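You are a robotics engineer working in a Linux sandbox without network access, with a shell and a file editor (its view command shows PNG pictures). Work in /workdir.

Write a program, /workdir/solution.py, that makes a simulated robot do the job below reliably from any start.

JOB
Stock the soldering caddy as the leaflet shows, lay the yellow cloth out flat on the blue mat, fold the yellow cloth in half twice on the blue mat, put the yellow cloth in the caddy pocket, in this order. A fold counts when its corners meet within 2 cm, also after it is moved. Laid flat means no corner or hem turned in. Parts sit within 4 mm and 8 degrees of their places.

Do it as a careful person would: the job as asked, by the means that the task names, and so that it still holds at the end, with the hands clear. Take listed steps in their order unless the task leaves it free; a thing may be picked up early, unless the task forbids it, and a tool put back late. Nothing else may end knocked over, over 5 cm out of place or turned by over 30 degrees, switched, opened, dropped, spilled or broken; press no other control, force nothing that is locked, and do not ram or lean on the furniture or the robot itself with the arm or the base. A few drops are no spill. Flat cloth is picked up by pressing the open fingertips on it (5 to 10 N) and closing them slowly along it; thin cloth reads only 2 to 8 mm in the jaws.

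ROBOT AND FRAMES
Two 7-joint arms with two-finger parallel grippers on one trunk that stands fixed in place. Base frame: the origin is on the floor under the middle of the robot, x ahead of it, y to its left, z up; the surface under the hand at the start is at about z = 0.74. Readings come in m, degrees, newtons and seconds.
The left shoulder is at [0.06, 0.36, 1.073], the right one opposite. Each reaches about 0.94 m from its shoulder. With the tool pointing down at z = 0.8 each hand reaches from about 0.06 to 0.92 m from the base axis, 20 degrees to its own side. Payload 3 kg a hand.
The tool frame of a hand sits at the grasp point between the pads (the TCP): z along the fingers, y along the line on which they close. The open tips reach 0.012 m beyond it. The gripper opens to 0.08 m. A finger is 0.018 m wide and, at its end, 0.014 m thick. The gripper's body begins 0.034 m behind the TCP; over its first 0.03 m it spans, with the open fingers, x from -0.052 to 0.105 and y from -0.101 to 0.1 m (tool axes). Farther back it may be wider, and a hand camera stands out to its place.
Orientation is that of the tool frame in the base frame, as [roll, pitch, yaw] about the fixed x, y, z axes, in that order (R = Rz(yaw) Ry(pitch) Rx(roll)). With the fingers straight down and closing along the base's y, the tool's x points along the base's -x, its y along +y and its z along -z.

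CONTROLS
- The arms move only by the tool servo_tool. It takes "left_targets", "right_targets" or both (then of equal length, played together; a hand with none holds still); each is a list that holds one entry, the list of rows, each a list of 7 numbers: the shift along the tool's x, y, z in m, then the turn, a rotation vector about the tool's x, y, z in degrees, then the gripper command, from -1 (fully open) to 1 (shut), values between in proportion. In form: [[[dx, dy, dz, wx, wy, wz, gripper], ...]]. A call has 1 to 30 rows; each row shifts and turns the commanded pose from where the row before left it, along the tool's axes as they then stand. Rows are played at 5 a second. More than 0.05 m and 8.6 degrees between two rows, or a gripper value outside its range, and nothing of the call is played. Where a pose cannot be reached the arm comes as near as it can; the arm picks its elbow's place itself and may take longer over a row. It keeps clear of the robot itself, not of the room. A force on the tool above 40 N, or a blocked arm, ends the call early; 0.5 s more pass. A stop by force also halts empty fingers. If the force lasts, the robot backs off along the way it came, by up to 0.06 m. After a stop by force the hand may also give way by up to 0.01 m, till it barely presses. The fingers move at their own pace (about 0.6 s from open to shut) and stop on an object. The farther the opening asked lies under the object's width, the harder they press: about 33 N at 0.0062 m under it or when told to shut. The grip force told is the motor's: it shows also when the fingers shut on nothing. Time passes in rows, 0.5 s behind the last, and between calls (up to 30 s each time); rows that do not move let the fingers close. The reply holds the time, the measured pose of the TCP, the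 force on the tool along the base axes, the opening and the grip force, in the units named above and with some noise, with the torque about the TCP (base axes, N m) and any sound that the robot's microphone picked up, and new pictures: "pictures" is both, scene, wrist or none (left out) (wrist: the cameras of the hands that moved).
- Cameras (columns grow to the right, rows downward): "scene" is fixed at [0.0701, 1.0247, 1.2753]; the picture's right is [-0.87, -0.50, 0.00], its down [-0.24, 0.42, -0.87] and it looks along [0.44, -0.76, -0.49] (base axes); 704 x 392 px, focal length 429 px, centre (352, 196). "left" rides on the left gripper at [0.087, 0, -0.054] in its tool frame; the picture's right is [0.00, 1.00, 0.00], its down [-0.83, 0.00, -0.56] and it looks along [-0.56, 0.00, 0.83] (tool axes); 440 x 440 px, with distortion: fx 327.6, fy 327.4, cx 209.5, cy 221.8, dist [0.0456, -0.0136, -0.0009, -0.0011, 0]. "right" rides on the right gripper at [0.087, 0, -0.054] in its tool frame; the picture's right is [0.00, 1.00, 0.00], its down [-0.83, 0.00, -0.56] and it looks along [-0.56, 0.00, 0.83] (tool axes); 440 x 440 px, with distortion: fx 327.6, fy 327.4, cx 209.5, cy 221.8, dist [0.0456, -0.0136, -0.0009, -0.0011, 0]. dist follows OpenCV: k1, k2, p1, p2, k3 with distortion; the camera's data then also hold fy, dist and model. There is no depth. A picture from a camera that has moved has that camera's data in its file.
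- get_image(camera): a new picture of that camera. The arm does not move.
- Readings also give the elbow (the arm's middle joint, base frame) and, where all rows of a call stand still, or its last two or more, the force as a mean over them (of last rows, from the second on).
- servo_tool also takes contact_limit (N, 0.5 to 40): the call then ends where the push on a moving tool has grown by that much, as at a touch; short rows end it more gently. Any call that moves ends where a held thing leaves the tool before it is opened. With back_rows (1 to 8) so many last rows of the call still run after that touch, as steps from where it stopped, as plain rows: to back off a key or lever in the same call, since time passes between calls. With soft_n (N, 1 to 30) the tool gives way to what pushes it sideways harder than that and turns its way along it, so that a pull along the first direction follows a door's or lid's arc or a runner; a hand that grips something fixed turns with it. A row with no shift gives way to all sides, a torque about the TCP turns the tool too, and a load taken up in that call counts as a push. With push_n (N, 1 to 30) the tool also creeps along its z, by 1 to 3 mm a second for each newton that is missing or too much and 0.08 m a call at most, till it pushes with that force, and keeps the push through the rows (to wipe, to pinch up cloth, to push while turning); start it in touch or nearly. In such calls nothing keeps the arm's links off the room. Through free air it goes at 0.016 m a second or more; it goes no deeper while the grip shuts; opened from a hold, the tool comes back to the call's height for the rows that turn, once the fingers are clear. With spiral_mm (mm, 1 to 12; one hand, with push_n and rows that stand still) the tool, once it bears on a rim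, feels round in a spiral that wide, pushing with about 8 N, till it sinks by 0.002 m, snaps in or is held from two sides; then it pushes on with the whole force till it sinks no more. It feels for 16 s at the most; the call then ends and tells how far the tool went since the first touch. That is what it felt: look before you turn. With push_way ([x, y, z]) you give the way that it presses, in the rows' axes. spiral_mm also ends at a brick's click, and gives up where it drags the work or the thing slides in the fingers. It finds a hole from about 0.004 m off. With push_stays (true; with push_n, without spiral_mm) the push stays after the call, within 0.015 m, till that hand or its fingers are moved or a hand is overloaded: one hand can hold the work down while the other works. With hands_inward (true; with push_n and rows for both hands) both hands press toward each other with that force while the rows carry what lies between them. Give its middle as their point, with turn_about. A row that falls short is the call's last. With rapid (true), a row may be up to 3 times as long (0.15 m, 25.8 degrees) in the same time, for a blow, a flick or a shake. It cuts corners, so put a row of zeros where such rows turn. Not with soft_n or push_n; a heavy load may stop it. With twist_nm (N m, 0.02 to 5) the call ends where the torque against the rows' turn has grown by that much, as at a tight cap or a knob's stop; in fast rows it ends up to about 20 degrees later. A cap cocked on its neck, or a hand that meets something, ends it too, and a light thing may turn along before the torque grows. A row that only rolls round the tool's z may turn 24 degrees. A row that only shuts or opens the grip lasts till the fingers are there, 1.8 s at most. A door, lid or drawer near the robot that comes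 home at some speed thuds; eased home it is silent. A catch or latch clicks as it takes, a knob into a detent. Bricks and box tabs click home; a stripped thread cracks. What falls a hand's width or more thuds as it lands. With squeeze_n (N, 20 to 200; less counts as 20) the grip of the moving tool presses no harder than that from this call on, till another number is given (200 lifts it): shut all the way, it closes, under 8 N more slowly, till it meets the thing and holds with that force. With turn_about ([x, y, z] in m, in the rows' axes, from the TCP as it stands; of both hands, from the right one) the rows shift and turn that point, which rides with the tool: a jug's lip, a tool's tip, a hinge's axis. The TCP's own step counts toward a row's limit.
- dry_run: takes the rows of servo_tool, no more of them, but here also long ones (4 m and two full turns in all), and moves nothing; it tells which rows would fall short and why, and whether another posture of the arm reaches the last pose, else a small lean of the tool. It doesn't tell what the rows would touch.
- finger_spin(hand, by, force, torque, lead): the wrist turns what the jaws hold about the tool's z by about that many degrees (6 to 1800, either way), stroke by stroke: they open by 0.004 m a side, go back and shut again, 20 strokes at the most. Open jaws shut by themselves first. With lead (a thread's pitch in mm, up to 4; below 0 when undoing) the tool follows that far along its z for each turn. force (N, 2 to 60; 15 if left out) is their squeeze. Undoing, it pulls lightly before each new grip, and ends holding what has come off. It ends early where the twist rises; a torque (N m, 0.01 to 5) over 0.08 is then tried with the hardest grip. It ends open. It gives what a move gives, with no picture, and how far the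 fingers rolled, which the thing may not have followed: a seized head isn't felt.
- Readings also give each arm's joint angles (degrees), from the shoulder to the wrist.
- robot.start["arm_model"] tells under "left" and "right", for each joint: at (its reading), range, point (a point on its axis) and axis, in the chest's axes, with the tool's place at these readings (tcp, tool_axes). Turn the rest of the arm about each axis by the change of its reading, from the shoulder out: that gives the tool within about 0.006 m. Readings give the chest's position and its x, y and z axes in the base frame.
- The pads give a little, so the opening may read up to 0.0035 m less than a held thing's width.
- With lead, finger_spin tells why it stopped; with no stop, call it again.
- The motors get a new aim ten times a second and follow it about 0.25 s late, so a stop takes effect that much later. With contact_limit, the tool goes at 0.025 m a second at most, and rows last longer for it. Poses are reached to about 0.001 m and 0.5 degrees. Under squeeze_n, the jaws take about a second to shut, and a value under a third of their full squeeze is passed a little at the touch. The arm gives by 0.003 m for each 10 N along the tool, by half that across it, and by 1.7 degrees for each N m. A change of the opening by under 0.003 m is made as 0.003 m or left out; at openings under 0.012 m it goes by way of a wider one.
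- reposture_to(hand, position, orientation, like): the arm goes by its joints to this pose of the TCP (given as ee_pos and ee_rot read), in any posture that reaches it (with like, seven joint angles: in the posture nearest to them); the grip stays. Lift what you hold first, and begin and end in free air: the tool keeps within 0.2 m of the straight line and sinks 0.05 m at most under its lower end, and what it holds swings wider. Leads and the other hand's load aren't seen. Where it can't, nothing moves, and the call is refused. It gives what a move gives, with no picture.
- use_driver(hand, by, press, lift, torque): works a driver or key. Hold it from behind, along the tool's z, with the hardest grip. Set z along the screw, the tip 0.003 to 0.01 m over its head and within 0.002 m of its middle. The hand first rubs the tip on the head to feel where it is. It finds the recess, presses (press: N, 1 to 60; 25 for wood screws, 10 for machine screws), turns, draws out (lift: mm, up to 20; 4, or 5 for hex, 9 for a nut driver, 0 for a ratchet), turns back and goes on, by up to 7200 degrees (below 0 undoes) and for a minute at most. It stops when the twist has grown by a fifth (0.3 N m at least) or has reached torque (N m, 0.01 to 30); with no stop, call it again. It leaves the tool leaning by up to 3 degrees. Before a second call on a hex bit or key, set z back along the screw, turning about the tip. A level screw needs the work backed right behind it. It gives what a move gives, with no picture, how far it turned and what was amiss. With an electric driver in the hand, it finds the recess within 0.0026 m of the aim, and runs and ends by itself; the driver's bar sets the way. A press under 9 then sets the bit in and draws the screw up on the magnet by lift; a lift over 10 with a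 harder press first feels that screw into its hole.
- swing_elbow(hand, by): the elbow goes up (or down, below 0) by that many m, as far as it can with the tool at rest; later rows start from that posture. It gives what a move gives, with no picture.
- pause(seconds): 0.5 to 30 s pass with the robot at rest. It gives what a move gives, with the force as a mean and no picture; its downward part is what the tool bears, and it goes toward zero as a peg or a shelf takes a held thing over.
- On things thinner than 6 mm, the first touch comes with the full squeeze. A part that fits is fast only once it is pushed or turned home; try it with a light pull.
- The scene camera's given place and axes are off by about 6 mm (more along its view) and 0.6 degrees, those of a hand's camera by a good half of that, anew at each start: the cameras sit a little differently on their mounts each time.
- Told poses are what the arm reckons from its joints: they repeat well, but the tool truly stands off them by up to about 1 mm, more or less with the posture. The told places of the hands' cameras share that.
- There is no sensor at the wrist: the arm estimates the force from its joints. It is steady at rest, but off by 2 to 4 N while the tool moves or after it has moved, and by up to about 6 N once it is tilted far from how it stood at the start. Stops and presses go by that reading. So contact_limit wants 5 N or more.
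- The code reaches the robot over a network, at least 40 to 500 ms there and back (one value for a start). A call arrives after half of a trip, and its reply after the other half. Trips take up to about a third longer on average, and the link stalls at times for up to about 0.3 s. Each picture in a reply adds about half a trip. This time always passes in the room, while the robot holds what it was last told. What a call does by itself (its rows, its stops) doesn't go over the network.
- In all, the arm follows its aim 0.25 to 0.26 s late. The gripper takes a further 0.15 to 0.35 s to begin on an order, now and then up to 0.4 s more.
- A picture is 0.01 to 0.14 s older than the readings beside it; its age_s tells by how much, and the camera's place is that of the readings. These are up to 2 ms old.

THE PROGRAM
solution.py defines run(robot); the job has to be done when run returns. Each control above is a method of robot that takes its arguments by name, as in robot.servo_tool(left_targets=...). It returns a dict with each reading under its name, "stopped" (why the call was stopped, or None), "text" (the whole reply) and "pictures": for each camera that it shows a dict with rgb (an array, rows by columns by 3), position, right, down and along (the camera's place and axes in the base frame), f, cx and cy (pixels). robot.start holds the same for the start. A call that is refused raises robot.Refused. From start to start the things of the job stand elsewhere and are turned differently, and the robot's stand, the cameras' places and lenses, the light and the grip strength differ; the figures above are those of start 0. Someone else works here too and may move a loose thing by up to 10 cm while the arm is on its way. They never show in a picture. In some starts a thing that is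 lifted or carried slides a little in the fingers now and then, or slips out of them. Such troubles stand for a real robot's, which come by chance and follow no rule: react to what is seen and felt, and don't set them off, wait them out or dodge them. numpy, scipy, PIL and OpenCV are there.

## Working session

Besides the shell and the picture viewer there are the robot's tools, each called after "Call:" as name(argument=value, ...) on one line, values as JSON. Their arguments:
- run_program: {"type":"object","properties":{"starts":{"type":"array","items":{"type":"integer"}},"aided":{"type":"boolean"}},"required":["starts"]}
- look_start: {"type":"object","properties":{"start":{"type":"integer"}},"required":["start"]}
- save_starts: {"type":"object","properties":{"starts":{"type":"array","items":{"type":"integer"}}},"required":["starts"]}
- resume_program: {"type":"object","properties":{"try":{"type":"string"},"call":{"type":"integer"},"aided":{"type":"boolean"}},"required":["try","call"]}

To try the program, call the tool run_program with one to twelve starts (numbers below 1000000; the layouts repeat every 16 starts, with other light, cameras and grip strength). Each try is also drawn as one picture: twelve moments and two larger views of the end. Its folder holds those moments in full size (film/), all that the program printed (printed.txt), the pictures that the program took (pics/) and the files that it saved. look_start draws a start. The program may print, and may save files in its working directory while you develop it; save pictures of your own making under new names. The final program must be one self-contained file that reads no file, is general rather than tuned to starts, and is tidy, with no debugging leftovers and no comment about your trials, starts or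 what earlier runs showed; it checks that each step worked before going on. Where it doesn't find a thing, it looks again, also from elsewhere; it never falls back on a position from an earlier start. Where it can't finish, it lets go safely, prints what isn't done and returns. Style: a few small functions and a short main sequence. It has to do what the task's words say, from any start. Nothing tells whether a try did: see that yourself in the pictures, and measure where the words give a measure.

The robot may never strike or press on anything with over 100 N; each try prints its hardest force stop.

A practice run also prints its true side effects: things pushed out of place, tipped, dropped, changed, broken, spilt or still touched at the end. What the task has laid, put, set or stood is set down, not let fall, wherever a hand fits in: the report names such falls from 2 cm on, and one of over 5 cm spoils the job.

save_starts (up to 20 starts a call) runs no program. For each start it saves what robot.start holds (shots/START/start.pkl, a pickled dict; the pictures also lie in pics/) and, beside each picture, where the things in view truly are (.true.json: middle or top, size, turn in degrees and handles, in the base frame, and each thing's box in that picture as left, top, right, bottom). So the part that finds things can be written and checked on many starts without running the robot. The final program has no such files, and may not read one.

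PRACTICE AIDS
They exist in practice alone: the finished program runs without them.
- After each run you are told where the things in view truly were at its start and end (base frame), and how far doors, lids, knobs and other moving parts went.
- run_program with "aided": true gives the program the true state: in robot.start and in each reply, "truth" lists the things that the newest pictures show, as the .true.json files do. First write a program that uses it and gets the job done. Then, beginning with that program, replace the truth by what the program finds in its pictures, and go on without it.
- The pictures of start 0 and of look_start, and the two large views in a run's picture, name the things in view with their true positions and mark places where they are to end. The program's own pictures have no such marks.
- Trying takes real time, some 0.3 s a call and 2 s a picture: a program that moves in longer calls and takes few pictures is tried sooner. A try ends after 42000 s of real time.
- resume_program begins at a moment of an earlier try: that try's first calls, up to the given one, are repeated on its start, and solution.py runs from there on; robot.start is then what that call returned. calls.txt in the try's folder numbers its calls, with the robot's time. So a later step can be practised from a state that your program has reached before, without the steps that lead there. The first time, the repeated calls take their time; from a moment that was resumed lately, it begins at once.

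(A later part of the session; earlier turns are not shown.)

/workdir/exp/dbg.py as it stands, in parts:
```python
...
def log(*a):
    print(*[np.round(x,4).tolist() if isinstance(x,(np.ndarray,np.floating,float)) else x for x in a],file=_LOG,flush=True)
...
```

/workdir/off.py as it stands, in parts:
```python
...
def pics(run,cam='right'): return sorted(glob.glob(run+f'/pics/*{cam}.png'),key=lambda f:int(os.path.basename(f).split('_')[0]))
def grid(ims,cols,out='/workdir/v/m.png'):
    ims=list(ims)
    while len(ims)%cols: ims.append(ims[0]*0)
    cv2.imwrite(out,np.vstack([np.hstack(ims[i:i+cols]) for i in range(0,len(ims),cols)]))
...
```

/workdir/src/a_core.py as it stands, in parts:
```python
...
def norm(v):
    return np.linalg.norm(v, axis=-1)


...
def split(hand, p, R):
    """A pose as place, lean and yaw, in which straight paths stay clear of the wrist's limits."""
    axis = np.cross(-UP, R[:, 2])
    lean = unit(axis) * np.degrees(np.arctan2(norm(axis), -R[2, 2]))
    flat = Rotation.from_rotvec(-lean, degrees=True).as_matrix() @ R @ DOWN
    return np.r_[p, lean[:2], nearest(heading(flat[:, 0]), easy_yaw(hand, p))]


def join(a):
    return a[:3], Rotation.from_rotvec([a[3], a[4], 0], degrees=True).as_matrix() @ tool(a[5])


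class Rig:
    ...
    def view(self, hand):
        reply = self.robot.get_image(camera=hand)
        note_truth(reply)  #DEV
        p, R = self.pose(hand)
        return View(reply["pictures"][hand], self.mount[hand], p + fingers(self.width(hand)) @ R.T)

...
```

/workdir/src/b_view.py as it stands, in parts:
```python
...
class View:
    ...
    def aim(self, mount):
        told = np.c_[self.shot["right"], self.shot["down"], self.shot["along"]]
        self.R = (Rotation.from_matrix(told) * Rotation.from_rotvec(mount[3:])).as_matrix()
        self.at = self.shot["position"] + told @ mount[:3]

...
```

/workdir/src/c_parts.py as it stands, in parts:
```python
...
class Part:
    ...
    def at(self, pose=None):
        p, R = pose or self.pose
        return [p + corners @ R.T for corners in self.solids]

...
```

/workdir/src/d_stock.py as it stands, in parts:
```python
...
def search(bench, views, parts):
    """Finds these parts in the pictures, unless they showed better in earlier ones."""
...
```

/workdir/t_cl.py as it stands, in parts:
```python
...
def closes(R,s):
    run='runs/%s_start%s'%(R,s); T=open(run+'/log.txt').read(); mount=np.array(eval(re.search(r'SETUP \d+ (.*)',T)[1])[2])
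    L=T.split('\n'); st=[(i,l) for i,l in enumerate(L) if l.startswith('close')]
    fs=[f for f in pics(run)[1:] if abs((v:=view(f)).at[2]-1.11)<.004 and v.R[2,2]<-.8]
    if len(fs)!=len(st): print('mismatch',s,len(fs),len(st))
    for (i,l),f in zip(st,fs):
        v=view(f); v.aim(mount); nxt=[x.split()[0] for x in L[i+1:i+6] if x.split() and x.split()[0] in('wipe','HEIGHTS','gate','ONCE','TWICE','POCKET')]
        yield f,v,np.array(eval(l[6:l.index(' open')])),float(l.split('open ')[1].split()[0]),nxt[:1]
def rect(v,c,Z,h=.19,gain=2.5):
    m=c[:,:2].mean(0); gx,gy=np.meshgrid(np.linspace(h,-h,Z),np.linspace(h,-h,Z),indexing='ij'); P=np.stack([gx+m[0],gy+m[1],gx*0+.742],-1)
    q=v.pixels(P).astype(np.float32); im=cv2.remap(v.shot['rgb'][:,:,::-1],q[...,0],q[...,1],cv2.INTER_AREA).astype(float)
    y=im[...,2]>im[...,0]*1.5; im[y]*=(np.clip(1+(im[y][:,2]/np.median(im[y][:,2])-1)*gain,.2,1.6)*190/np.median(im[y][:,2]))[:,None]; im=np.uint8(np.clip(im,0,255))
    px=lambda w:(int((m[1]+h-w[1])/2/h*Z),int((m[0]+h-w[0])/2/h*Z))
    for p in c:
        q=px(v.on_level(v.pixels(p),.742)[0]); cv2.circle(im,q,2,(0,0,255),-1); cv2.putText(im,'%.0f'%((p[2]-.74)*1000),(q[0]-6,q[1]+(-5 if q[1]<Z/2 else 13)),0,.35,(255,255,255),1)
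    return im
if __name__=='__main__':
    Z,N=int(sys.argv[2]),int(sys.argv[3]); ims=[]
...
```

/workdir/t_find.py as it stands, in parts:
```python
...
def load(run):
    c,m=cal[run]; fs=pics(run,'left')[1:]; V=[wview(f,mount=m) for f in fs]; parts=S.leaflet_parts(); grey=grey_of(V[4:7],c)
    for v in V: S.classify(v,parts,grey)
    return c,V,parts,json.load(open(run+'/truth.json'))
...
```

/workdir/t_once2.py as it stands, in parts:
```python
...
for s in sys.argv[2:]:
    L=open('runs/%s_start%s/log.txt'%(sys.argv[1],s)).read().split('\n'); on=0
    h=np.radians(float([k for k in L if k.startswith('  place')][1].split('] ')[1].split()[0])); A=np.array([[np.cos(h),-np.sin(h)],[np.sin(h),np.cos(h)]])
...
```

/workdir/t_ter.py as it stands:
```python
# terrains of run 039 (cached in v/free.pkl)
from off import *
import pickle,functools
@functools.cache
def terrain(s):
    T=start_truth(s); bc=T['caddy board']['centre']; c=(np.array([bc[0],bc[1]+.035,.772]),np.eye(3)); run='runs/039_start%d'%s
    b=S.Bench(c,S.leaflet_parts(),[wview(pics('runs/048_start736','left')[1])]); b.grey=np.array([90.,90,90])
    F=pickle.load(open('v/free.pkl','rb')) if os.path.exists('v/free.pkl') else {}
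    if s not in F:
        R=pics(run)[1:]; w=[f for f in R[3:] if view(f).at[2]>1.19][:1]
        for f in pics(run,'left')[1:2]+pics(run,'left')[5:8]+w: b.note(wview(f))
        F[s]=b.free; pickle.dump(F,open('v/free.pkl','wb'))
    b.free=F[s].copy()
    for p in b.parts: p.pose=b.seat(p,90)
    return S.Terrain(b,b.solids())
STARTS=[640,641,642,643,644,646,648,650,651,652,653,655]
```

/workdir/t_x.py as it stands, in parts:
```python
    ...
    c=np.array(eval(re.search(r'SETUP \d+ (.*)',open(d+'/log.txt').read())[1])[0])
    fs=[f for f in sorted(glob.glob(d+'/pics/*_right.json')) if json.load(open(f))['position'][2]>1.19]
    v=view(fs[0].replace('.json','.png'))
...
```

```bash
cd /workdir && head -3 runs/049_start754/calls.txt | cut -c1-300; awk '{print}' runs/049_start754/calls.txt | grep -n -E " (46[0-9]|47[0-7])\.[0-9]" | cut -c1-260; grep -n -B12 "STOP 475.5" runs/049_start754/log.txt | cut -c1-200; grep "STOP 475.5" runs/049_start754/log.txt; ls runs/049_start754/ runs/049_start754/film | head -50
```

```text
1 1.3 s servo_tool
2 4.7 s servo_tool
3 7.0 s reposture_to
190:190 463.0 s servo_tool
191:191 465.4 s servo_tool
192:192 467.7 s servo_tool
193:193 467.8 s get_image
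194:194 470.2 s servo_tool
195:195 470.3 s get_image
196:196 472.7 s servo_tool
197:197 472.8 s get_image
198:198 475.5 s servo_tool
199:199 476.7 s servo_tool
89-  SHORT 425.8 {'left': [-0.001, 0.003, -0.001, 0.1, 0.002, 0.29]}
90-pinched Ridge 1 stretch [0.17 0.07] t 435.0 real 912 | l [0.5862, -0.0074, 0.7545] F [-3.2, 0.5, 6.5] w 0.0032 | r [0.591, -0.2681, 0.754] F [0.5, -0.8, 4.6] w 0.0024
91-tightened 0.261 to 0.276 t 440.9 real 944 | l [0.6082, 0.0578, 0.897] F [-5.8, -3.0, -0.1] w 0.0028 | r [0.3736, -0.0885, 0.898] F [4.8, 2.3, -0.1] w 0.0024
92-hanging gaps [9, 9, 292, 293, 293, 294] xy [[358, -84], [363, -91], [611, 64], [607, 72]] z [20, 17, 13, 16] top 159 open 0.08
93-comb gaps [6, 12, 292, 294, 294, 295] xy [[385, -130], [386, -130], [628, 34], [631, 32]] z [18, 12, 3, 14] top 43 open 0.45
94-draped gaps [4, 10, 293, 294, 295, 295] xy [[395, -144], [395, -145], [639, 18], [643, 15]] z [17, 13, 5, 14] top 22 open 0.47
95-close [[0.396, -0.145, 0.758], [0.395, -0.145, 0.753], [0.64, 0.018, 0.745], [0.644, 0.015, 0.754]] open 0.51 top 0.758 
96-ONCE gaps [5, 10, 294, 294, 295, 296] xy [[396, -145], [395, -145], [640, 18], [644, 15]] z [18, 13, 5, 14] top 18 open 0.51
97-  folded? [4.8, -1.1, 5.4, -2.6] missing [3.0, 3.0, 1.0, 1.0] 1.005
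98-  hem shown [-1.0, -1.0] 467.7
99-  hem shown [8.5, 9.5] 470.2
100-  hem shown [13.0, 13.5] 472.7
101:  STOP 475.5 stopped in row 8 (left hand): the force on the tool passed its limit at 63 N (the readings
  STOP 475.5 stopped in row 8 (left hand): the force on the tool passed its limit at 63 N (the readings
runs/049_start754/:
calls.txt
film
film.png
keep001.pkl
keep002.pkl
keep003.pkl
keep004.pkl
keep005.pkl
keep006.pkl
keep007.pkl
keep008.pkl
keep009.pkl
keep010.pkl
keep011.pkl
keep012.pkl
keep013.pkl
keep014.pkl
keep015.pkl
keep016.pkl
keep017.pkl
keep018.pkl
keep019.pkl
keep020.pkl
keep021.pkl
keep022.pkl
keep023.pkl
keep024.pkl
keep025.pkl
keep026.pkl
keep027.pkl
keep028.pkl
log.txt
pics
printed.txt
solution.py

runs/049_start754/film:
00_0s.png
01_63s.png
02_99s.png
03_167s.png
04_268s.png
05_371s.png
06_572s.png
07_752s.png
08_926s.png
09_1142s.png
10_1338s.png
11_1606s.png
```

View /workdir/runs/049_start754/film/09_1142s.png

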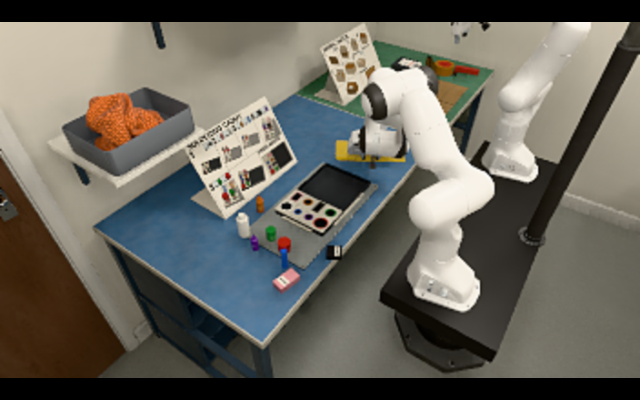

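```bash
cd /workdir && cat runs/049_start754/printed.txt | head; ls runs/049_start754/pics | awk -F_ '$1>=440 && $1<=500' | grep png | tr '\n' ' '; grep -n -E " 11(3[0-9]|4[0-9]|6[0-9]|7[0-9])\.[0-9] s" runs/049_start754/calls.txt | cut -d: -f2 | tr '\n' ';'; cat mp.py
```

```text
UNFINISHED time
440_left.png 444_right.png 462_right.png 466_left.png 469_right.png 487_right.png 490_left.png 494_right.png 455 1131.1 s servo_tool;456 1132.8 s servo_tool;457 1135.0 s servo_tool;458 1135.2 s get_image;459 1137.5 s servo_tool;460 1137.7 s get_image;461 1140.0 s servo_tool;462 1140.2 s get_image;463 1142.2 s servo_tool;464 1143.3 s servo_tool;465 1145.9 s servo_tool;466 1147.5 s servo_tool;471 1160.9 s servo_tool;472 1164.0 s servo_tool;473 1166.4 s servo_tool;474 1168.7 s servo_tool;475 1168.8 s get_image;476 1170.6 s servo_tool;477 1170.7 s get_image;478 1173.1 s servo_tool;479 1173.2 s get_image;480 1174.9 s servo_tool;481 1175.1 s get_image;482 1177.4 s servo_tool;483 1179.3 s servo_tool;#!/usr/bin/env python3
# mp.py cols scale crop(y0:y1 or -) RUN:name,name ...   names like 125r, or -3l (3rd picture of that camera from the end)
import sys,glob,cv2,numpy as np,os
cols=int(sys.argv[1]); sc=float(sys.argv[2]); y0,y1=(0,440) if sys.argv[3]=='-' else map(int,sys.argv[3].split(':')); ims=[]
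for a in sys.argv[4:]:
    r,names=a.split(':'); run=sorted(glob.glob('runs/'+r.replace('_','_start')+'*'))[0]
    for n in names.split(','):
        cam={'l':'left','r':'right'}[n[-1]]; k=int(n[:-1]); f=sorted(glob.glob(f'{run}/pics/*_{cam}.png'))[k] if k<0 else f'{run}/pics/{k:03d}_{cam}.png'
        im=cv2.imread(f)[::-1,::-1][y0:y1]; im=cv2.resize(im,None,fx=sc,fy=sc,interpolation=cv2.INTER_AREA if sc<1 else cv2.INTER_CUBIC)
        cv2.putText(im,run[-3:]+':'+os.path.basename(f)[:5],(3,im.shape[0]-5),0,.45,(0,0,255),1); ims.append(im)
while len(ims)%cols: ims.append(ims[0]*0)
cv2.imwrite('v/m.png',np.vstack([np.hstack(ims[i:i+cols]) for i in range(0,len(ims),cols)]))
```

```bash
cd /workdir && cat > t_gt.py <<'E'
# t_gt.py RUN size ncols maxflaw starts: the state at each flatness gate
from t_cl import *
Z,N=int(sys.argv[2]),int(sys.argv[3]); ims=[]
for s in sys.argv[5:]:
    T=open('runs/%s_start%s/log.txt'%(sys.argv[1],s)).read(); parts=T.split('\nclose')[1:]
    run='runs/%s_start%s'%(sys.argv[1],s); mount=np.array(eval(re.search(r'SETUP \d+ (.*)',T)[1])[2])
    fs=[f for f in pics(run)[1:] if abs((v:=view(f)).at[2]-1.11)<.002 and v.R[2,2]<-.8 and abs(v.R[2,0])<.03]
    if len(fs)!=len(parts): print('mismatch',s,len(fs),len(parts)); continue
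    for f,p in zip(fs,parts):
        g=re.search(r'  gate (.*)',p.split('\nstate')[0])
        if g and float(g[1].split()[0])<float(sys.argv[4]):
            v=view(f); v.aim(mount); c=np.array(eval(p[:p.index(' open')])); im=rect(v,c,Z,.2)
            o=re.search(r'ONCE gaps (\[\d+, \d+)',p)
            for k,t in enumerate(('%s %s'%(s,'ACC' if 'AIM' in p.split('\nstate')[0] else ''),'G'+','.join('%.0f'%(1000*float(x)) for x in g[1].split()),' '.join('%.0f'%x for x in 1000*S.norm(c-np.roll(c,1,0))))):
                cv2.putText(im,t,(Z//4,Z//2-14+14*k),0,.4,(0,0,0),1)
            ims.append(im)
print(len(ims)); grid(ims[:36],N)
E
python3 t_gt.py 049 250 6 .0135 752 753 754 755 756 757 758 759 760 761 762 763
```

```text
mismatch 753 23 21
mismatch 754 22 23
mismatch 756 27 21
mismatch 757 32 33
mismatch 758 27 19
mismatch 759 25 19
mismatch 760 31 25
mismatch 761 24 19
mismatch 762 33 27
4
```

View /workdir/v/m.png

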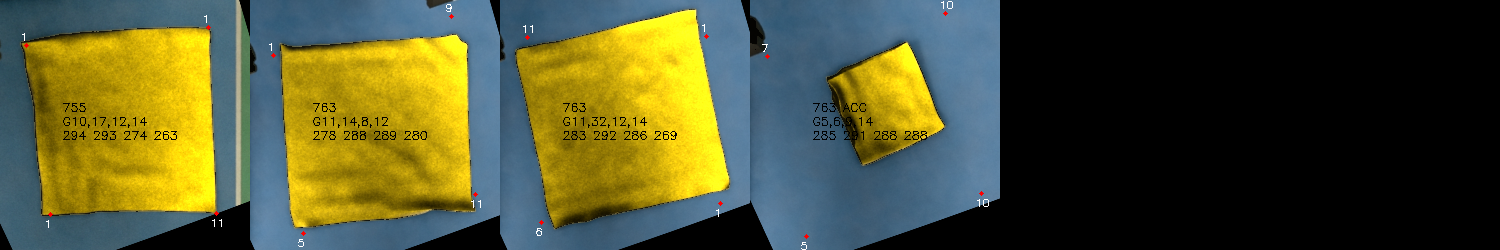

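```bash
cd /workdir && cat > t_gt.py <<'E'
# t_gt.py RUN size ncols maxflaw starts: the state at each flatness gate
from t_cl import *
import pickle
def gates(R,s):
    run='runs/%s_start%s'%(R,s); T=open(run+'/log.txt').read(); mount=np.array(eval(re.search(r'SETUP \d+ (.*)',T)[1])[2]); P=[]
    for f in pics(run)[1:]:
        j=json.load(open(f[:-3]+'json')); P.append((f,np.array(j['position'])))
    for m in re.finditer(r'HEIGHTS (\d+) (\[.*?\]) true (\[.*?\]).*\n  flat.*\n(?:  flat.*\n)?  gate (.*)\n(?:.*\n)(.*)',T):
        k=pickle.load(open(run+'/keep%03d.pkl'%int(m[1]),'rb')); best=None
        for f,p in P:
            if np.linalg.norm(p-k['eye'])<.012:
                v=view(f); v.aim(mount); d=np.linalg.norm(v.at-k['eye'])
                if best is None or d<best[0]: best=(d,f,v)
        yield best[1],best[2],k,eval(m[2]),eval(m[3]),[1000*float(x) for x in m[4].split()],m[5].startswith('AIM')
if __name__=='__main__':
  Z,N=int(sys.argv[2]),int(sys.argv[3]); ims=[]
  for s in sys.argv[5:]:
    for f,v,k,h,z,g,acc in gates(sys.argv[1],s):
        if g[0]<float(sys.argv[4]) and not acc:
            c=k['true']; im=rect(v,c,Z,.2)
            for i,t in enumerate(('%s %s'%(s,os.path.basename(f)[:3]),'G'+','.join('%.0f'%x for x in g),' '.join('%.0f'%x for x in 1000*S.norm(c-np.roll(c,1,0))))):
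                cv2.putText(im,t,(Z//4,Z//2-14+14*i),0,.4,(0,0,0),1)
            ims.append(im)
  print(len(ims)); grid(ims[:30],N)
E
python3 t_gt.py 049 250 6 13.5 752 753 754 755 756 757 758 759 760 761 762 763
```

```text
39
```

View /workdir/v/m.png

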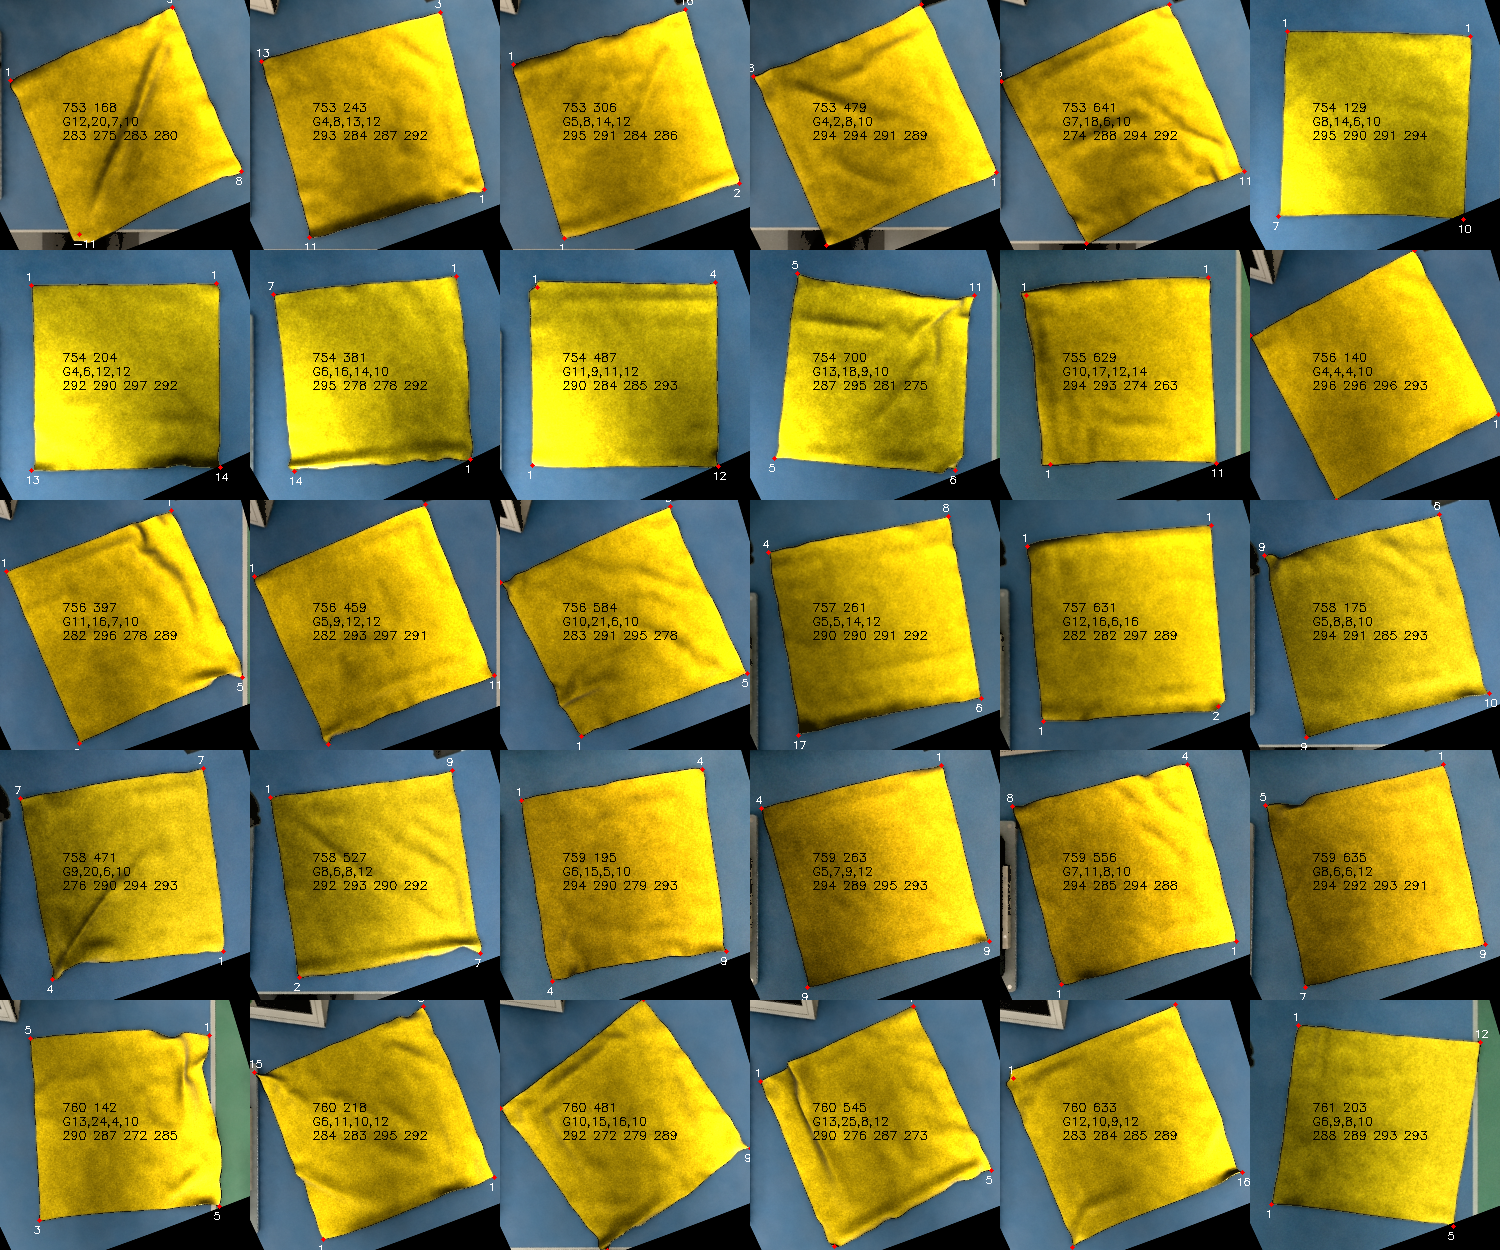

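```bash
cd /workdir; python3 t_seq.py 049 165 9 752 752:9 755:6 761:8 763 763:9 759 757
```

```text
(no output)
```

View /workdir/v/m.png

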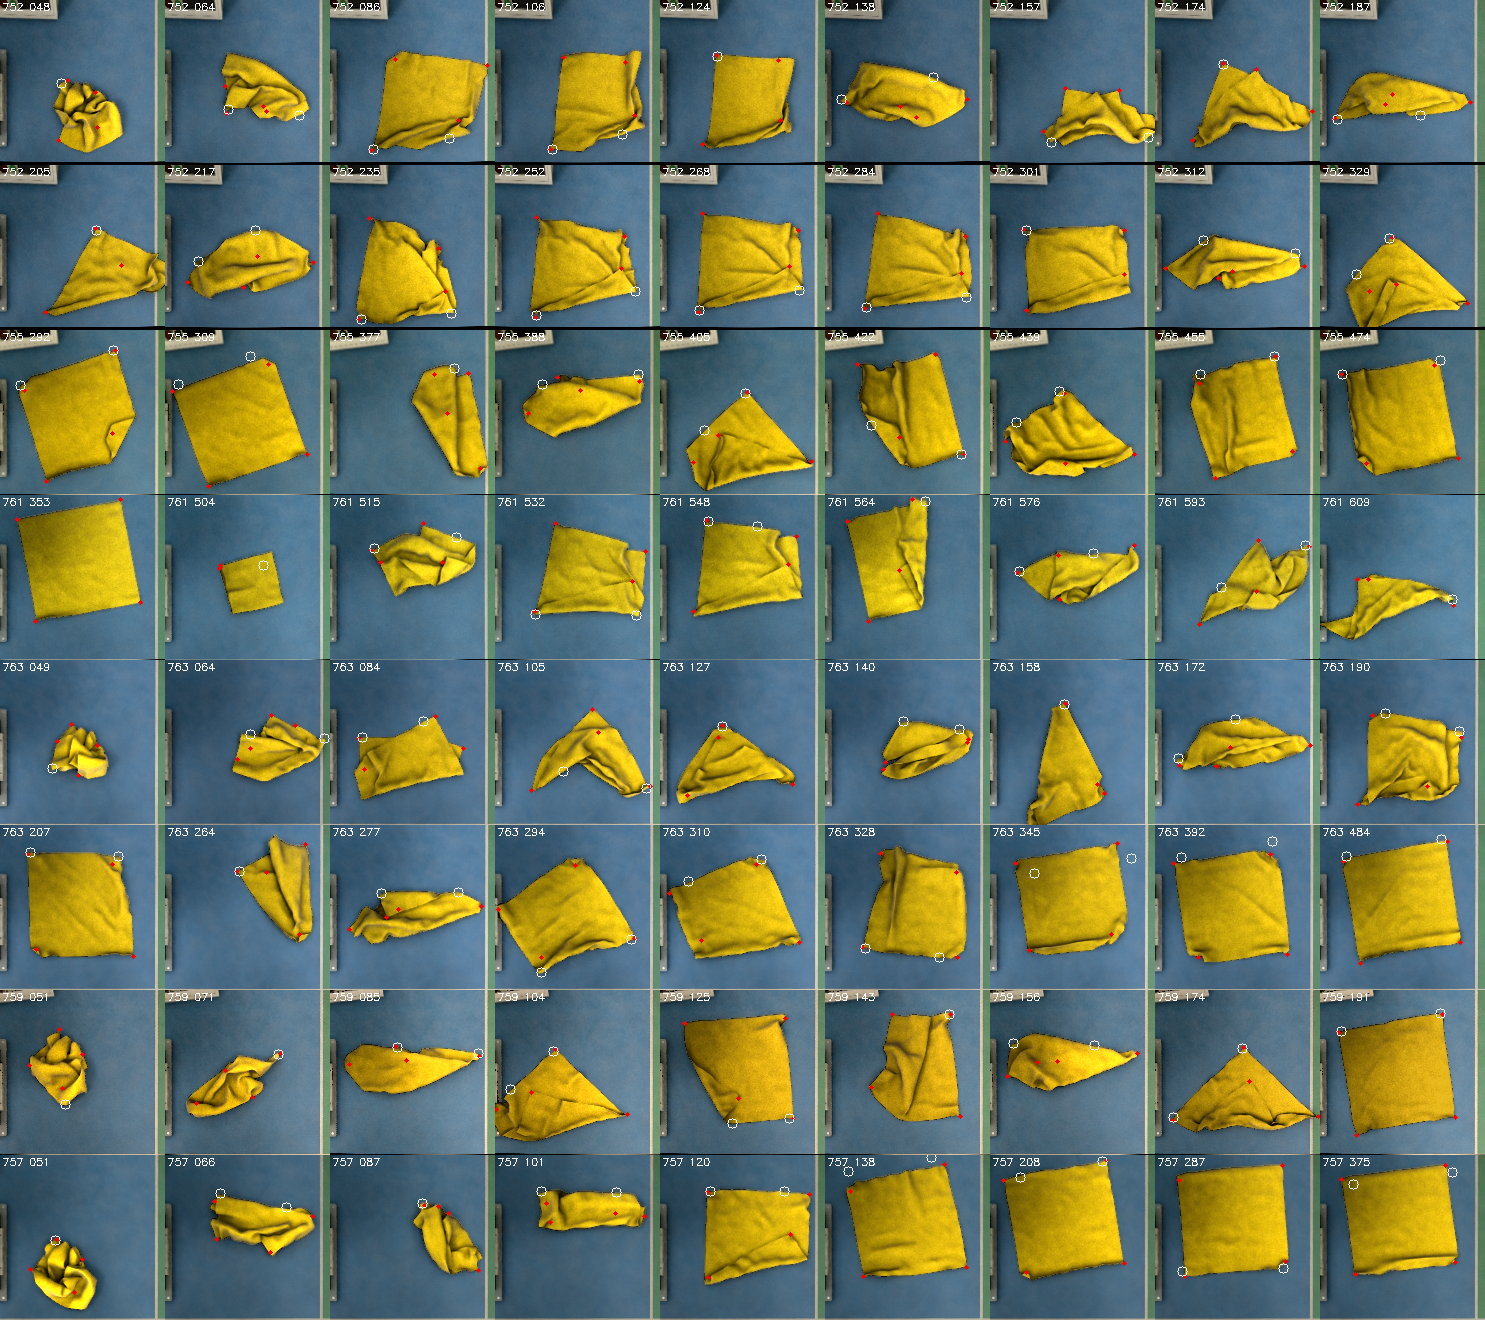

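```bash
cd /workdir && cat > t_cnt.py <<'E'
import sys,re,glob,numpy as np
rows=[]
for R in sys.argv[1:]:
  for f in sorted(glob.glob(f'runs/{R}_start*/log.txt')):
    T=open(f).read(); T=T[max(T.find('END stock'),0):]; p=re.search(r'  place \[.*?\] (\S+)',T)
    if not p: continue
    seq=''; out=[]; on=True
    for l in T.split('\n'):
        if l.startswith('  plan'): seq+='P'
        elif l.startswith('  sweep'): seq+='S'
        elif l.startswith('  fetch'): seq+='F'
        elif l.startswith('state') and float(l.split('open ')[1].split()[0])>.9:
            if on: out.append(len(seq))
            on=False
        elif l.startswith('state') and float(l.split('open ')[1].split()[0])<.6 and not on: on=True; seq=''
    rows.append((round(float(p[1])),int(f.split('start')[1][:3])%16,out+([-len(seq)] if on and len(seq)>3 else [])))
for h in sorted({r[0] for r in rows}): print(h,sorted({r[1] for r in rows if r[0]==h}),sum([r[2] for r in rows if r[0]==h],[]))
E
python3 t_cnt.py 043 044 048 049; for s in 752 753 754 755 756 757 758 759 760 761 762 763; do grep -B2 -A2 "left the tool" runs/049_start$s/log.txt | grep -E "left the tool|^pinched Pinch|^tightened" | sed -e 's/real [0-9]* //; s/F \[[^]]*\] //g; s/\[0\.[^]]*\] w/w/g; s/: the held.*//' | tr '\n' ' ' | sed 's/STOP/\nSTOP/g; s/stopped in //g' | cut -c1-200 | sed "s/^/$s /"; echo; done | grep STOP
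```

```text
0 [2] [3, 3, 3, 8, 3, 4, 5]
2 [1] [2, 6, 3, 3, 4, 3, 11, 4]
5 [13] [7, 3, 3, 6, -8, 8, 4, 3, 6, 2, 4, 4]
7 [6, 10] [21, 4, 6]
8 [11] [9, 4, 6, 9, 6]
10 [5, 6, 7, 9, 11, 14] [9, 4, 4, 5, 3, 11, 10, 4, 10, 2, 3, 4, 6, 2, 10, 3, 2, 5, -5, 5, 7, 8, 8, 6, -11]
12 [15] [6, 3, 7, 3, 4]
13 [0, 3, 10] [4, 1, 4, 4, 3, 4, 3, 4, 22, 4, 6]
15 [0, 12, 15] [6, -4, 5, 8, 7, 16]
18 [1] [5, 4, 4]
20 [8] [5, 2]
23 [4, 8] [3, 1, 3, 3, 4, 3, 2, 4, 3, 5, 3]
752 STOP 821.4 row 16 (right hand) pinched Pinch 1 stretch [0.25] t 822.8 | r w 0.0068   
752 STOP 851.2 row 16 (left hand) pinched Pinch 1 stretch [0.31 0.08] t 852.6 | l w 0.0034 | r w 0.0091 tightened 0.256 to 0.282 t 858.6 | l w 0.0034 | r w 0.0088 
753 STOP 275.3 row 16 (right hand) pinched Pinch 1 stretch [0.18 0.21] t 276.7 | l w 0.0077 | r w 0.0027   
753 STOP 753.0 row 12 (right hand)   
753 STOP 1160.6 row 7 (left hand)   
753 STOP 1172.9 row 3 (left hand) tightened 0.128 to 0.132 t 1172.9 | l w 0.0 | r w 0.0023   
753 STOP 1173.6 row 1 (left hand) 
754 STOP 522.2 row 5 (left hand)   
754 STOP 1281.1 row 16 (left hand) pinched Pinch 1 stretch [0.07 0.16] t 1283.8 | l w 0.0035 | r w 0.0024 
755 STOP 100.5 row 16 (right hand) pinched Pinch 1 stretch [-0.] t 102.1 | r w 0.0038   
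755 STOP 134.0 row 16 (right hand) pinched Pinch 1 stretch [0.29 0.04] t 135.6 | l w 0.0042 | r w 0.0074 pinched Pinch 1 stretch [0.22 0.13] t 799.8 | l w 0.0032 | r w 0.0029   
755 STOP 806.3 row 8 (left hand) tightened 0.220 to 0.248 t 806.3 | l w 0.0 | r w 0.0029   
755 STOP 1519.1 row 11 (left hand) pinched Pinch 1 stretch [ 0.18 -0.12] t 1520.8 | l w 0.0038 | r w 0.0026 
756 STOP 901.1 row 16 (left hand) pinched Pinch 1 stretch [0.16 0.07] t 903.1 | l w 0.0026 | r w 0.0036 tightened 0.256 to 0.279 t 909.1 | l w 0.0029 | r w 0.0036 
757 STOP 132.5 row 16 (right hand) pinched Pinch 1 stretch [0.32 0.05] t 134.6 | l w 0.0043 | r w 0.0092   
757 STOP 141.2 row 9 (left hand) tightened 0.190 to 0.221 t 141.2 | l w 0.0 | r w 0.0079   
757 STOP 603.9 row 16 (right hand) pinched Pinch 1 stretch [0.32 0.18] t 606.1 | l w 0.002 | r w 0.0109 
758 STOP 767.9 row 16 (right hand) pinched Pinch 1 stretch [ 0.22 -0.01] t 769.3 | l w 0.0034 | r w 0.0039 tightened 0.230 to 0.279 t 776.2 | l w 0.0034 | r w 0.0039   
758 STOP 910.6 row 16 (left hand) pinched Pinch 1 stretch [0.3  0.11] t 912.0 | l w 0.0078 | r w 0.0018 tightened 0.237 to 0.280 t 918.9 | l w 0.0065 | r w 0.0018   
758 STOP 1264.3 row 8 (left hand) 
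759 STOP 1380.2 row 14 (left hand) 
761 STOP 160.4 row 16 (left hand) pinched Pinch 1 stretch [ 0.19 -0.02] t 161.8 | l w 0.0024 | r w 0.0032   
761 STOP 681.7 row 16 (right hand) pinched Pinch 1 stretch [0.3  0.18] t 683.1 | l w 0.0024 | r w 0.0049 tightened 0.281 to 0.285 t 688.2 | l w 0.0024 | r w 0.0021 
763 STOP 120.8 row 16 (right hand) pinched Pinch 1 stretch [0.32 0.04] t 122.3 | l w 0.0038 | r w 0.0023 tightened 0.212 to 0.282 t 131.0 | l w 0.003 | r w 0.0023   
763 STOP 372.8 row 16 (left hand) pinched Pinch 1 stretch [0.15 0.09] t 374.8 | l w 0.0042 | r w 0.0034 pinched Pinch 1 stretch [0.31 0.16] t 552.3 | l w 0.0023 | r w 0.003   
763 STOP 558.8 row 8 (left hand) tightened 0.249 to 0.279 t 558.8 | l w 0.0 | r w 0.003   
763 STOP 1056.2 row 16 (right hand) pinched Pinch 1 stretch [0.3 0.2] t 1058.1 | l w 0.0027 | r w 0.0019 tightened 0.260 to 0.277 t 1063.8 | l w 0.0023 | r w 0.0019 
```

```bash
cd /workdir && grep -n "aslant" -B1 -A8 src/f_cloth_040.py | head -80; cat t_place.py; cat t_ops.py
```

```text
263-
264:def aslant_margins(terrain, middle, u):
265-    """The room for laying cloth that is not yet open on its right, and for taking its left edge."""
266-    yield room_on_mat(terrain, corners_of(middle + across(u) * 0.02, u, SIDE, SIDE - 0.04))
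267-    yield from grip_margins(terrain, edge_grips(*corners_of(middle, u, SIDE, SIDE)[:2], across(u)))
268-    yield from spread_margins(terrain, middle, u)
269-
270-
271-def flat_margins(terrain, middle, u):
272-    """The room for laying the open cloth, for taking its far edge and for taking its middle line."""
--
552-    rig.keep_off = terrain.keep_off
553:    flat = [best_place(terrain, range(0, 31, 5), flat_margins), best_place(terrain, range(-30, -14, 5), aslant_margins)]
554-    strip = best_place(terrain, range(30, 61, 5), strip_margins)
555-    stack = best_place(terrain, range(0, 41, 10), stack_margins, 0.27)
556-    for attempt in range(8):
557-        shape = fold_once(rig, terrain, lay_flat(rig, terrain, flat), strip)
558-        if shape and fold_again(rig, terrain, shape, strip[1], stack) and into_pocket(rig, terrain, stack):
559-            return
560-    raise Unfinished("the cloth could not be folded neatly")
from t_ter import *
S.log=lambda *a: print('  ',a[1].round(3),round(a[2]),int(a[3].min()*1000),np.argsort(a[3])[:2].tolist(),end='')
ims=[]
for s in STARTS:
    t0=terrain(s); b=t0.bench
    ter=S.Terrain(b,b.solids(),10); print(s%16,b.corner.round(2),end='')
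    a=S.best_place(ter,range(0,31,5),S.flat_margins); r=S.best_place(ter,range(35,66,5),functools.partial(S.strip_margins,flat=a)); k=S.best_place(ter,range(0,41,10),S.stack_margins,.27); print()
    im=cv2.applyColorMap(np.uint8(np.clip((ter.heights-.74)*2000,0,255)),cv2.COLORMAP_JET)
    for p,col,w in ((a,(255,255,255),(1,1)),(r,(0,255,0),(1,.5)),(k,(0,255,255),(.5,.5))): cv2.polylines(im,[np.int32(b.cells(S.corners_of(*p,S.SIDE*w[0],S.SIDE*w[1]))[:,::-1])],True,col)
    im=im[::-1,::-1][20:340,330:].copy(); cv2.putText(im,str(s%16),(5,300),0,.8,(255,255,255),2); ims.append(im)
cv2.imwrite('v/m.png',np.vstack([np.hstack(ims[i:i+4]) for i in (0,4,8)]))
# stats of spreads: t_ops.py RUN..
import sys,re,glob,numpy as np
R=[]
for run in sys.argv[1:]:
  for f in sorted(glob.glob(f'runs/{run}_start*/log.txt')):
    op=None; a=None
    for l in open(f):
        if l.startswith('state'):
            b=float(l.split('open ')[1].split()[0])
            if op and 'kind' in op: op['to']=b; R.append(op)
            op={'from':b,'f':f[5:17],'stop':0}
        elif op is None: continue
        elif l.startswith('  plan'): op['worth']=float(l.split()[1]); op['kind']='P'
        elif l.startswith('  sweep'): op['kind']='SW'
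        elif l.startswith('pinched') and 'w' not in op:
            op['w']=[float(x)*1000 for x in re.findall(r' w ([0-9.]+)',l)]; m=re.search(r'stretch \[(.*?)\]',l); op['st']=min(map(float,m[1].split())) if m else np.nan
        elif 'laid flipped' in l: op['flip']='True' in l
        elif l.startswith('  STOP') and 'changed by as much' not in l: op['stop']+=1
        elif l.startswith('AIM'): op=None
P=[o for o in R if o['kind']=='P' and 'flip' in o]
def show(t,S):
    if S: print('%-34s n%3d  from %.2f to %.2f  gain>.12: %2d  loss<-.05: %2d  >=.97: %d'%(t,len(S),np.mean([o['from'] for o in S]),np.mean([o['to'] for o in S]),sum(o['to']-o['from']>.12 for o in S),sum(o['to']-o['from']<-.05 for o in S),sum(o['to']>=.97 for o in S)))
for lo,hi in((0,.45),(.45,.8),(.8,1.1)):
    S=[o for o in P if lo<=o['from']<hi]
    for fl in (True,False): show(f'{lo}-{hi} flip {fl}',[o for o in S if o['flip']==fl])
    for a,b in((0,3.15),(3.15,4.5),(4.5,99)): show(f'   wmax {a}-{b}',[o for o in S if a<=max(o['w'])<b])
    for a,b in((-1,.1),(.1,.5),(.5,1.3),(1.3,2.4),(2.4,9)): show(f'   worth {a}-{b}',[o for o in S if a<=o['worth']<b])
    show('   stops',[o for o in S if o['stop']]); show('   no stops',[o for o in S if not o['stop']])
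show('sweeps',[o for o in R if o['kind']=='SW'])
```

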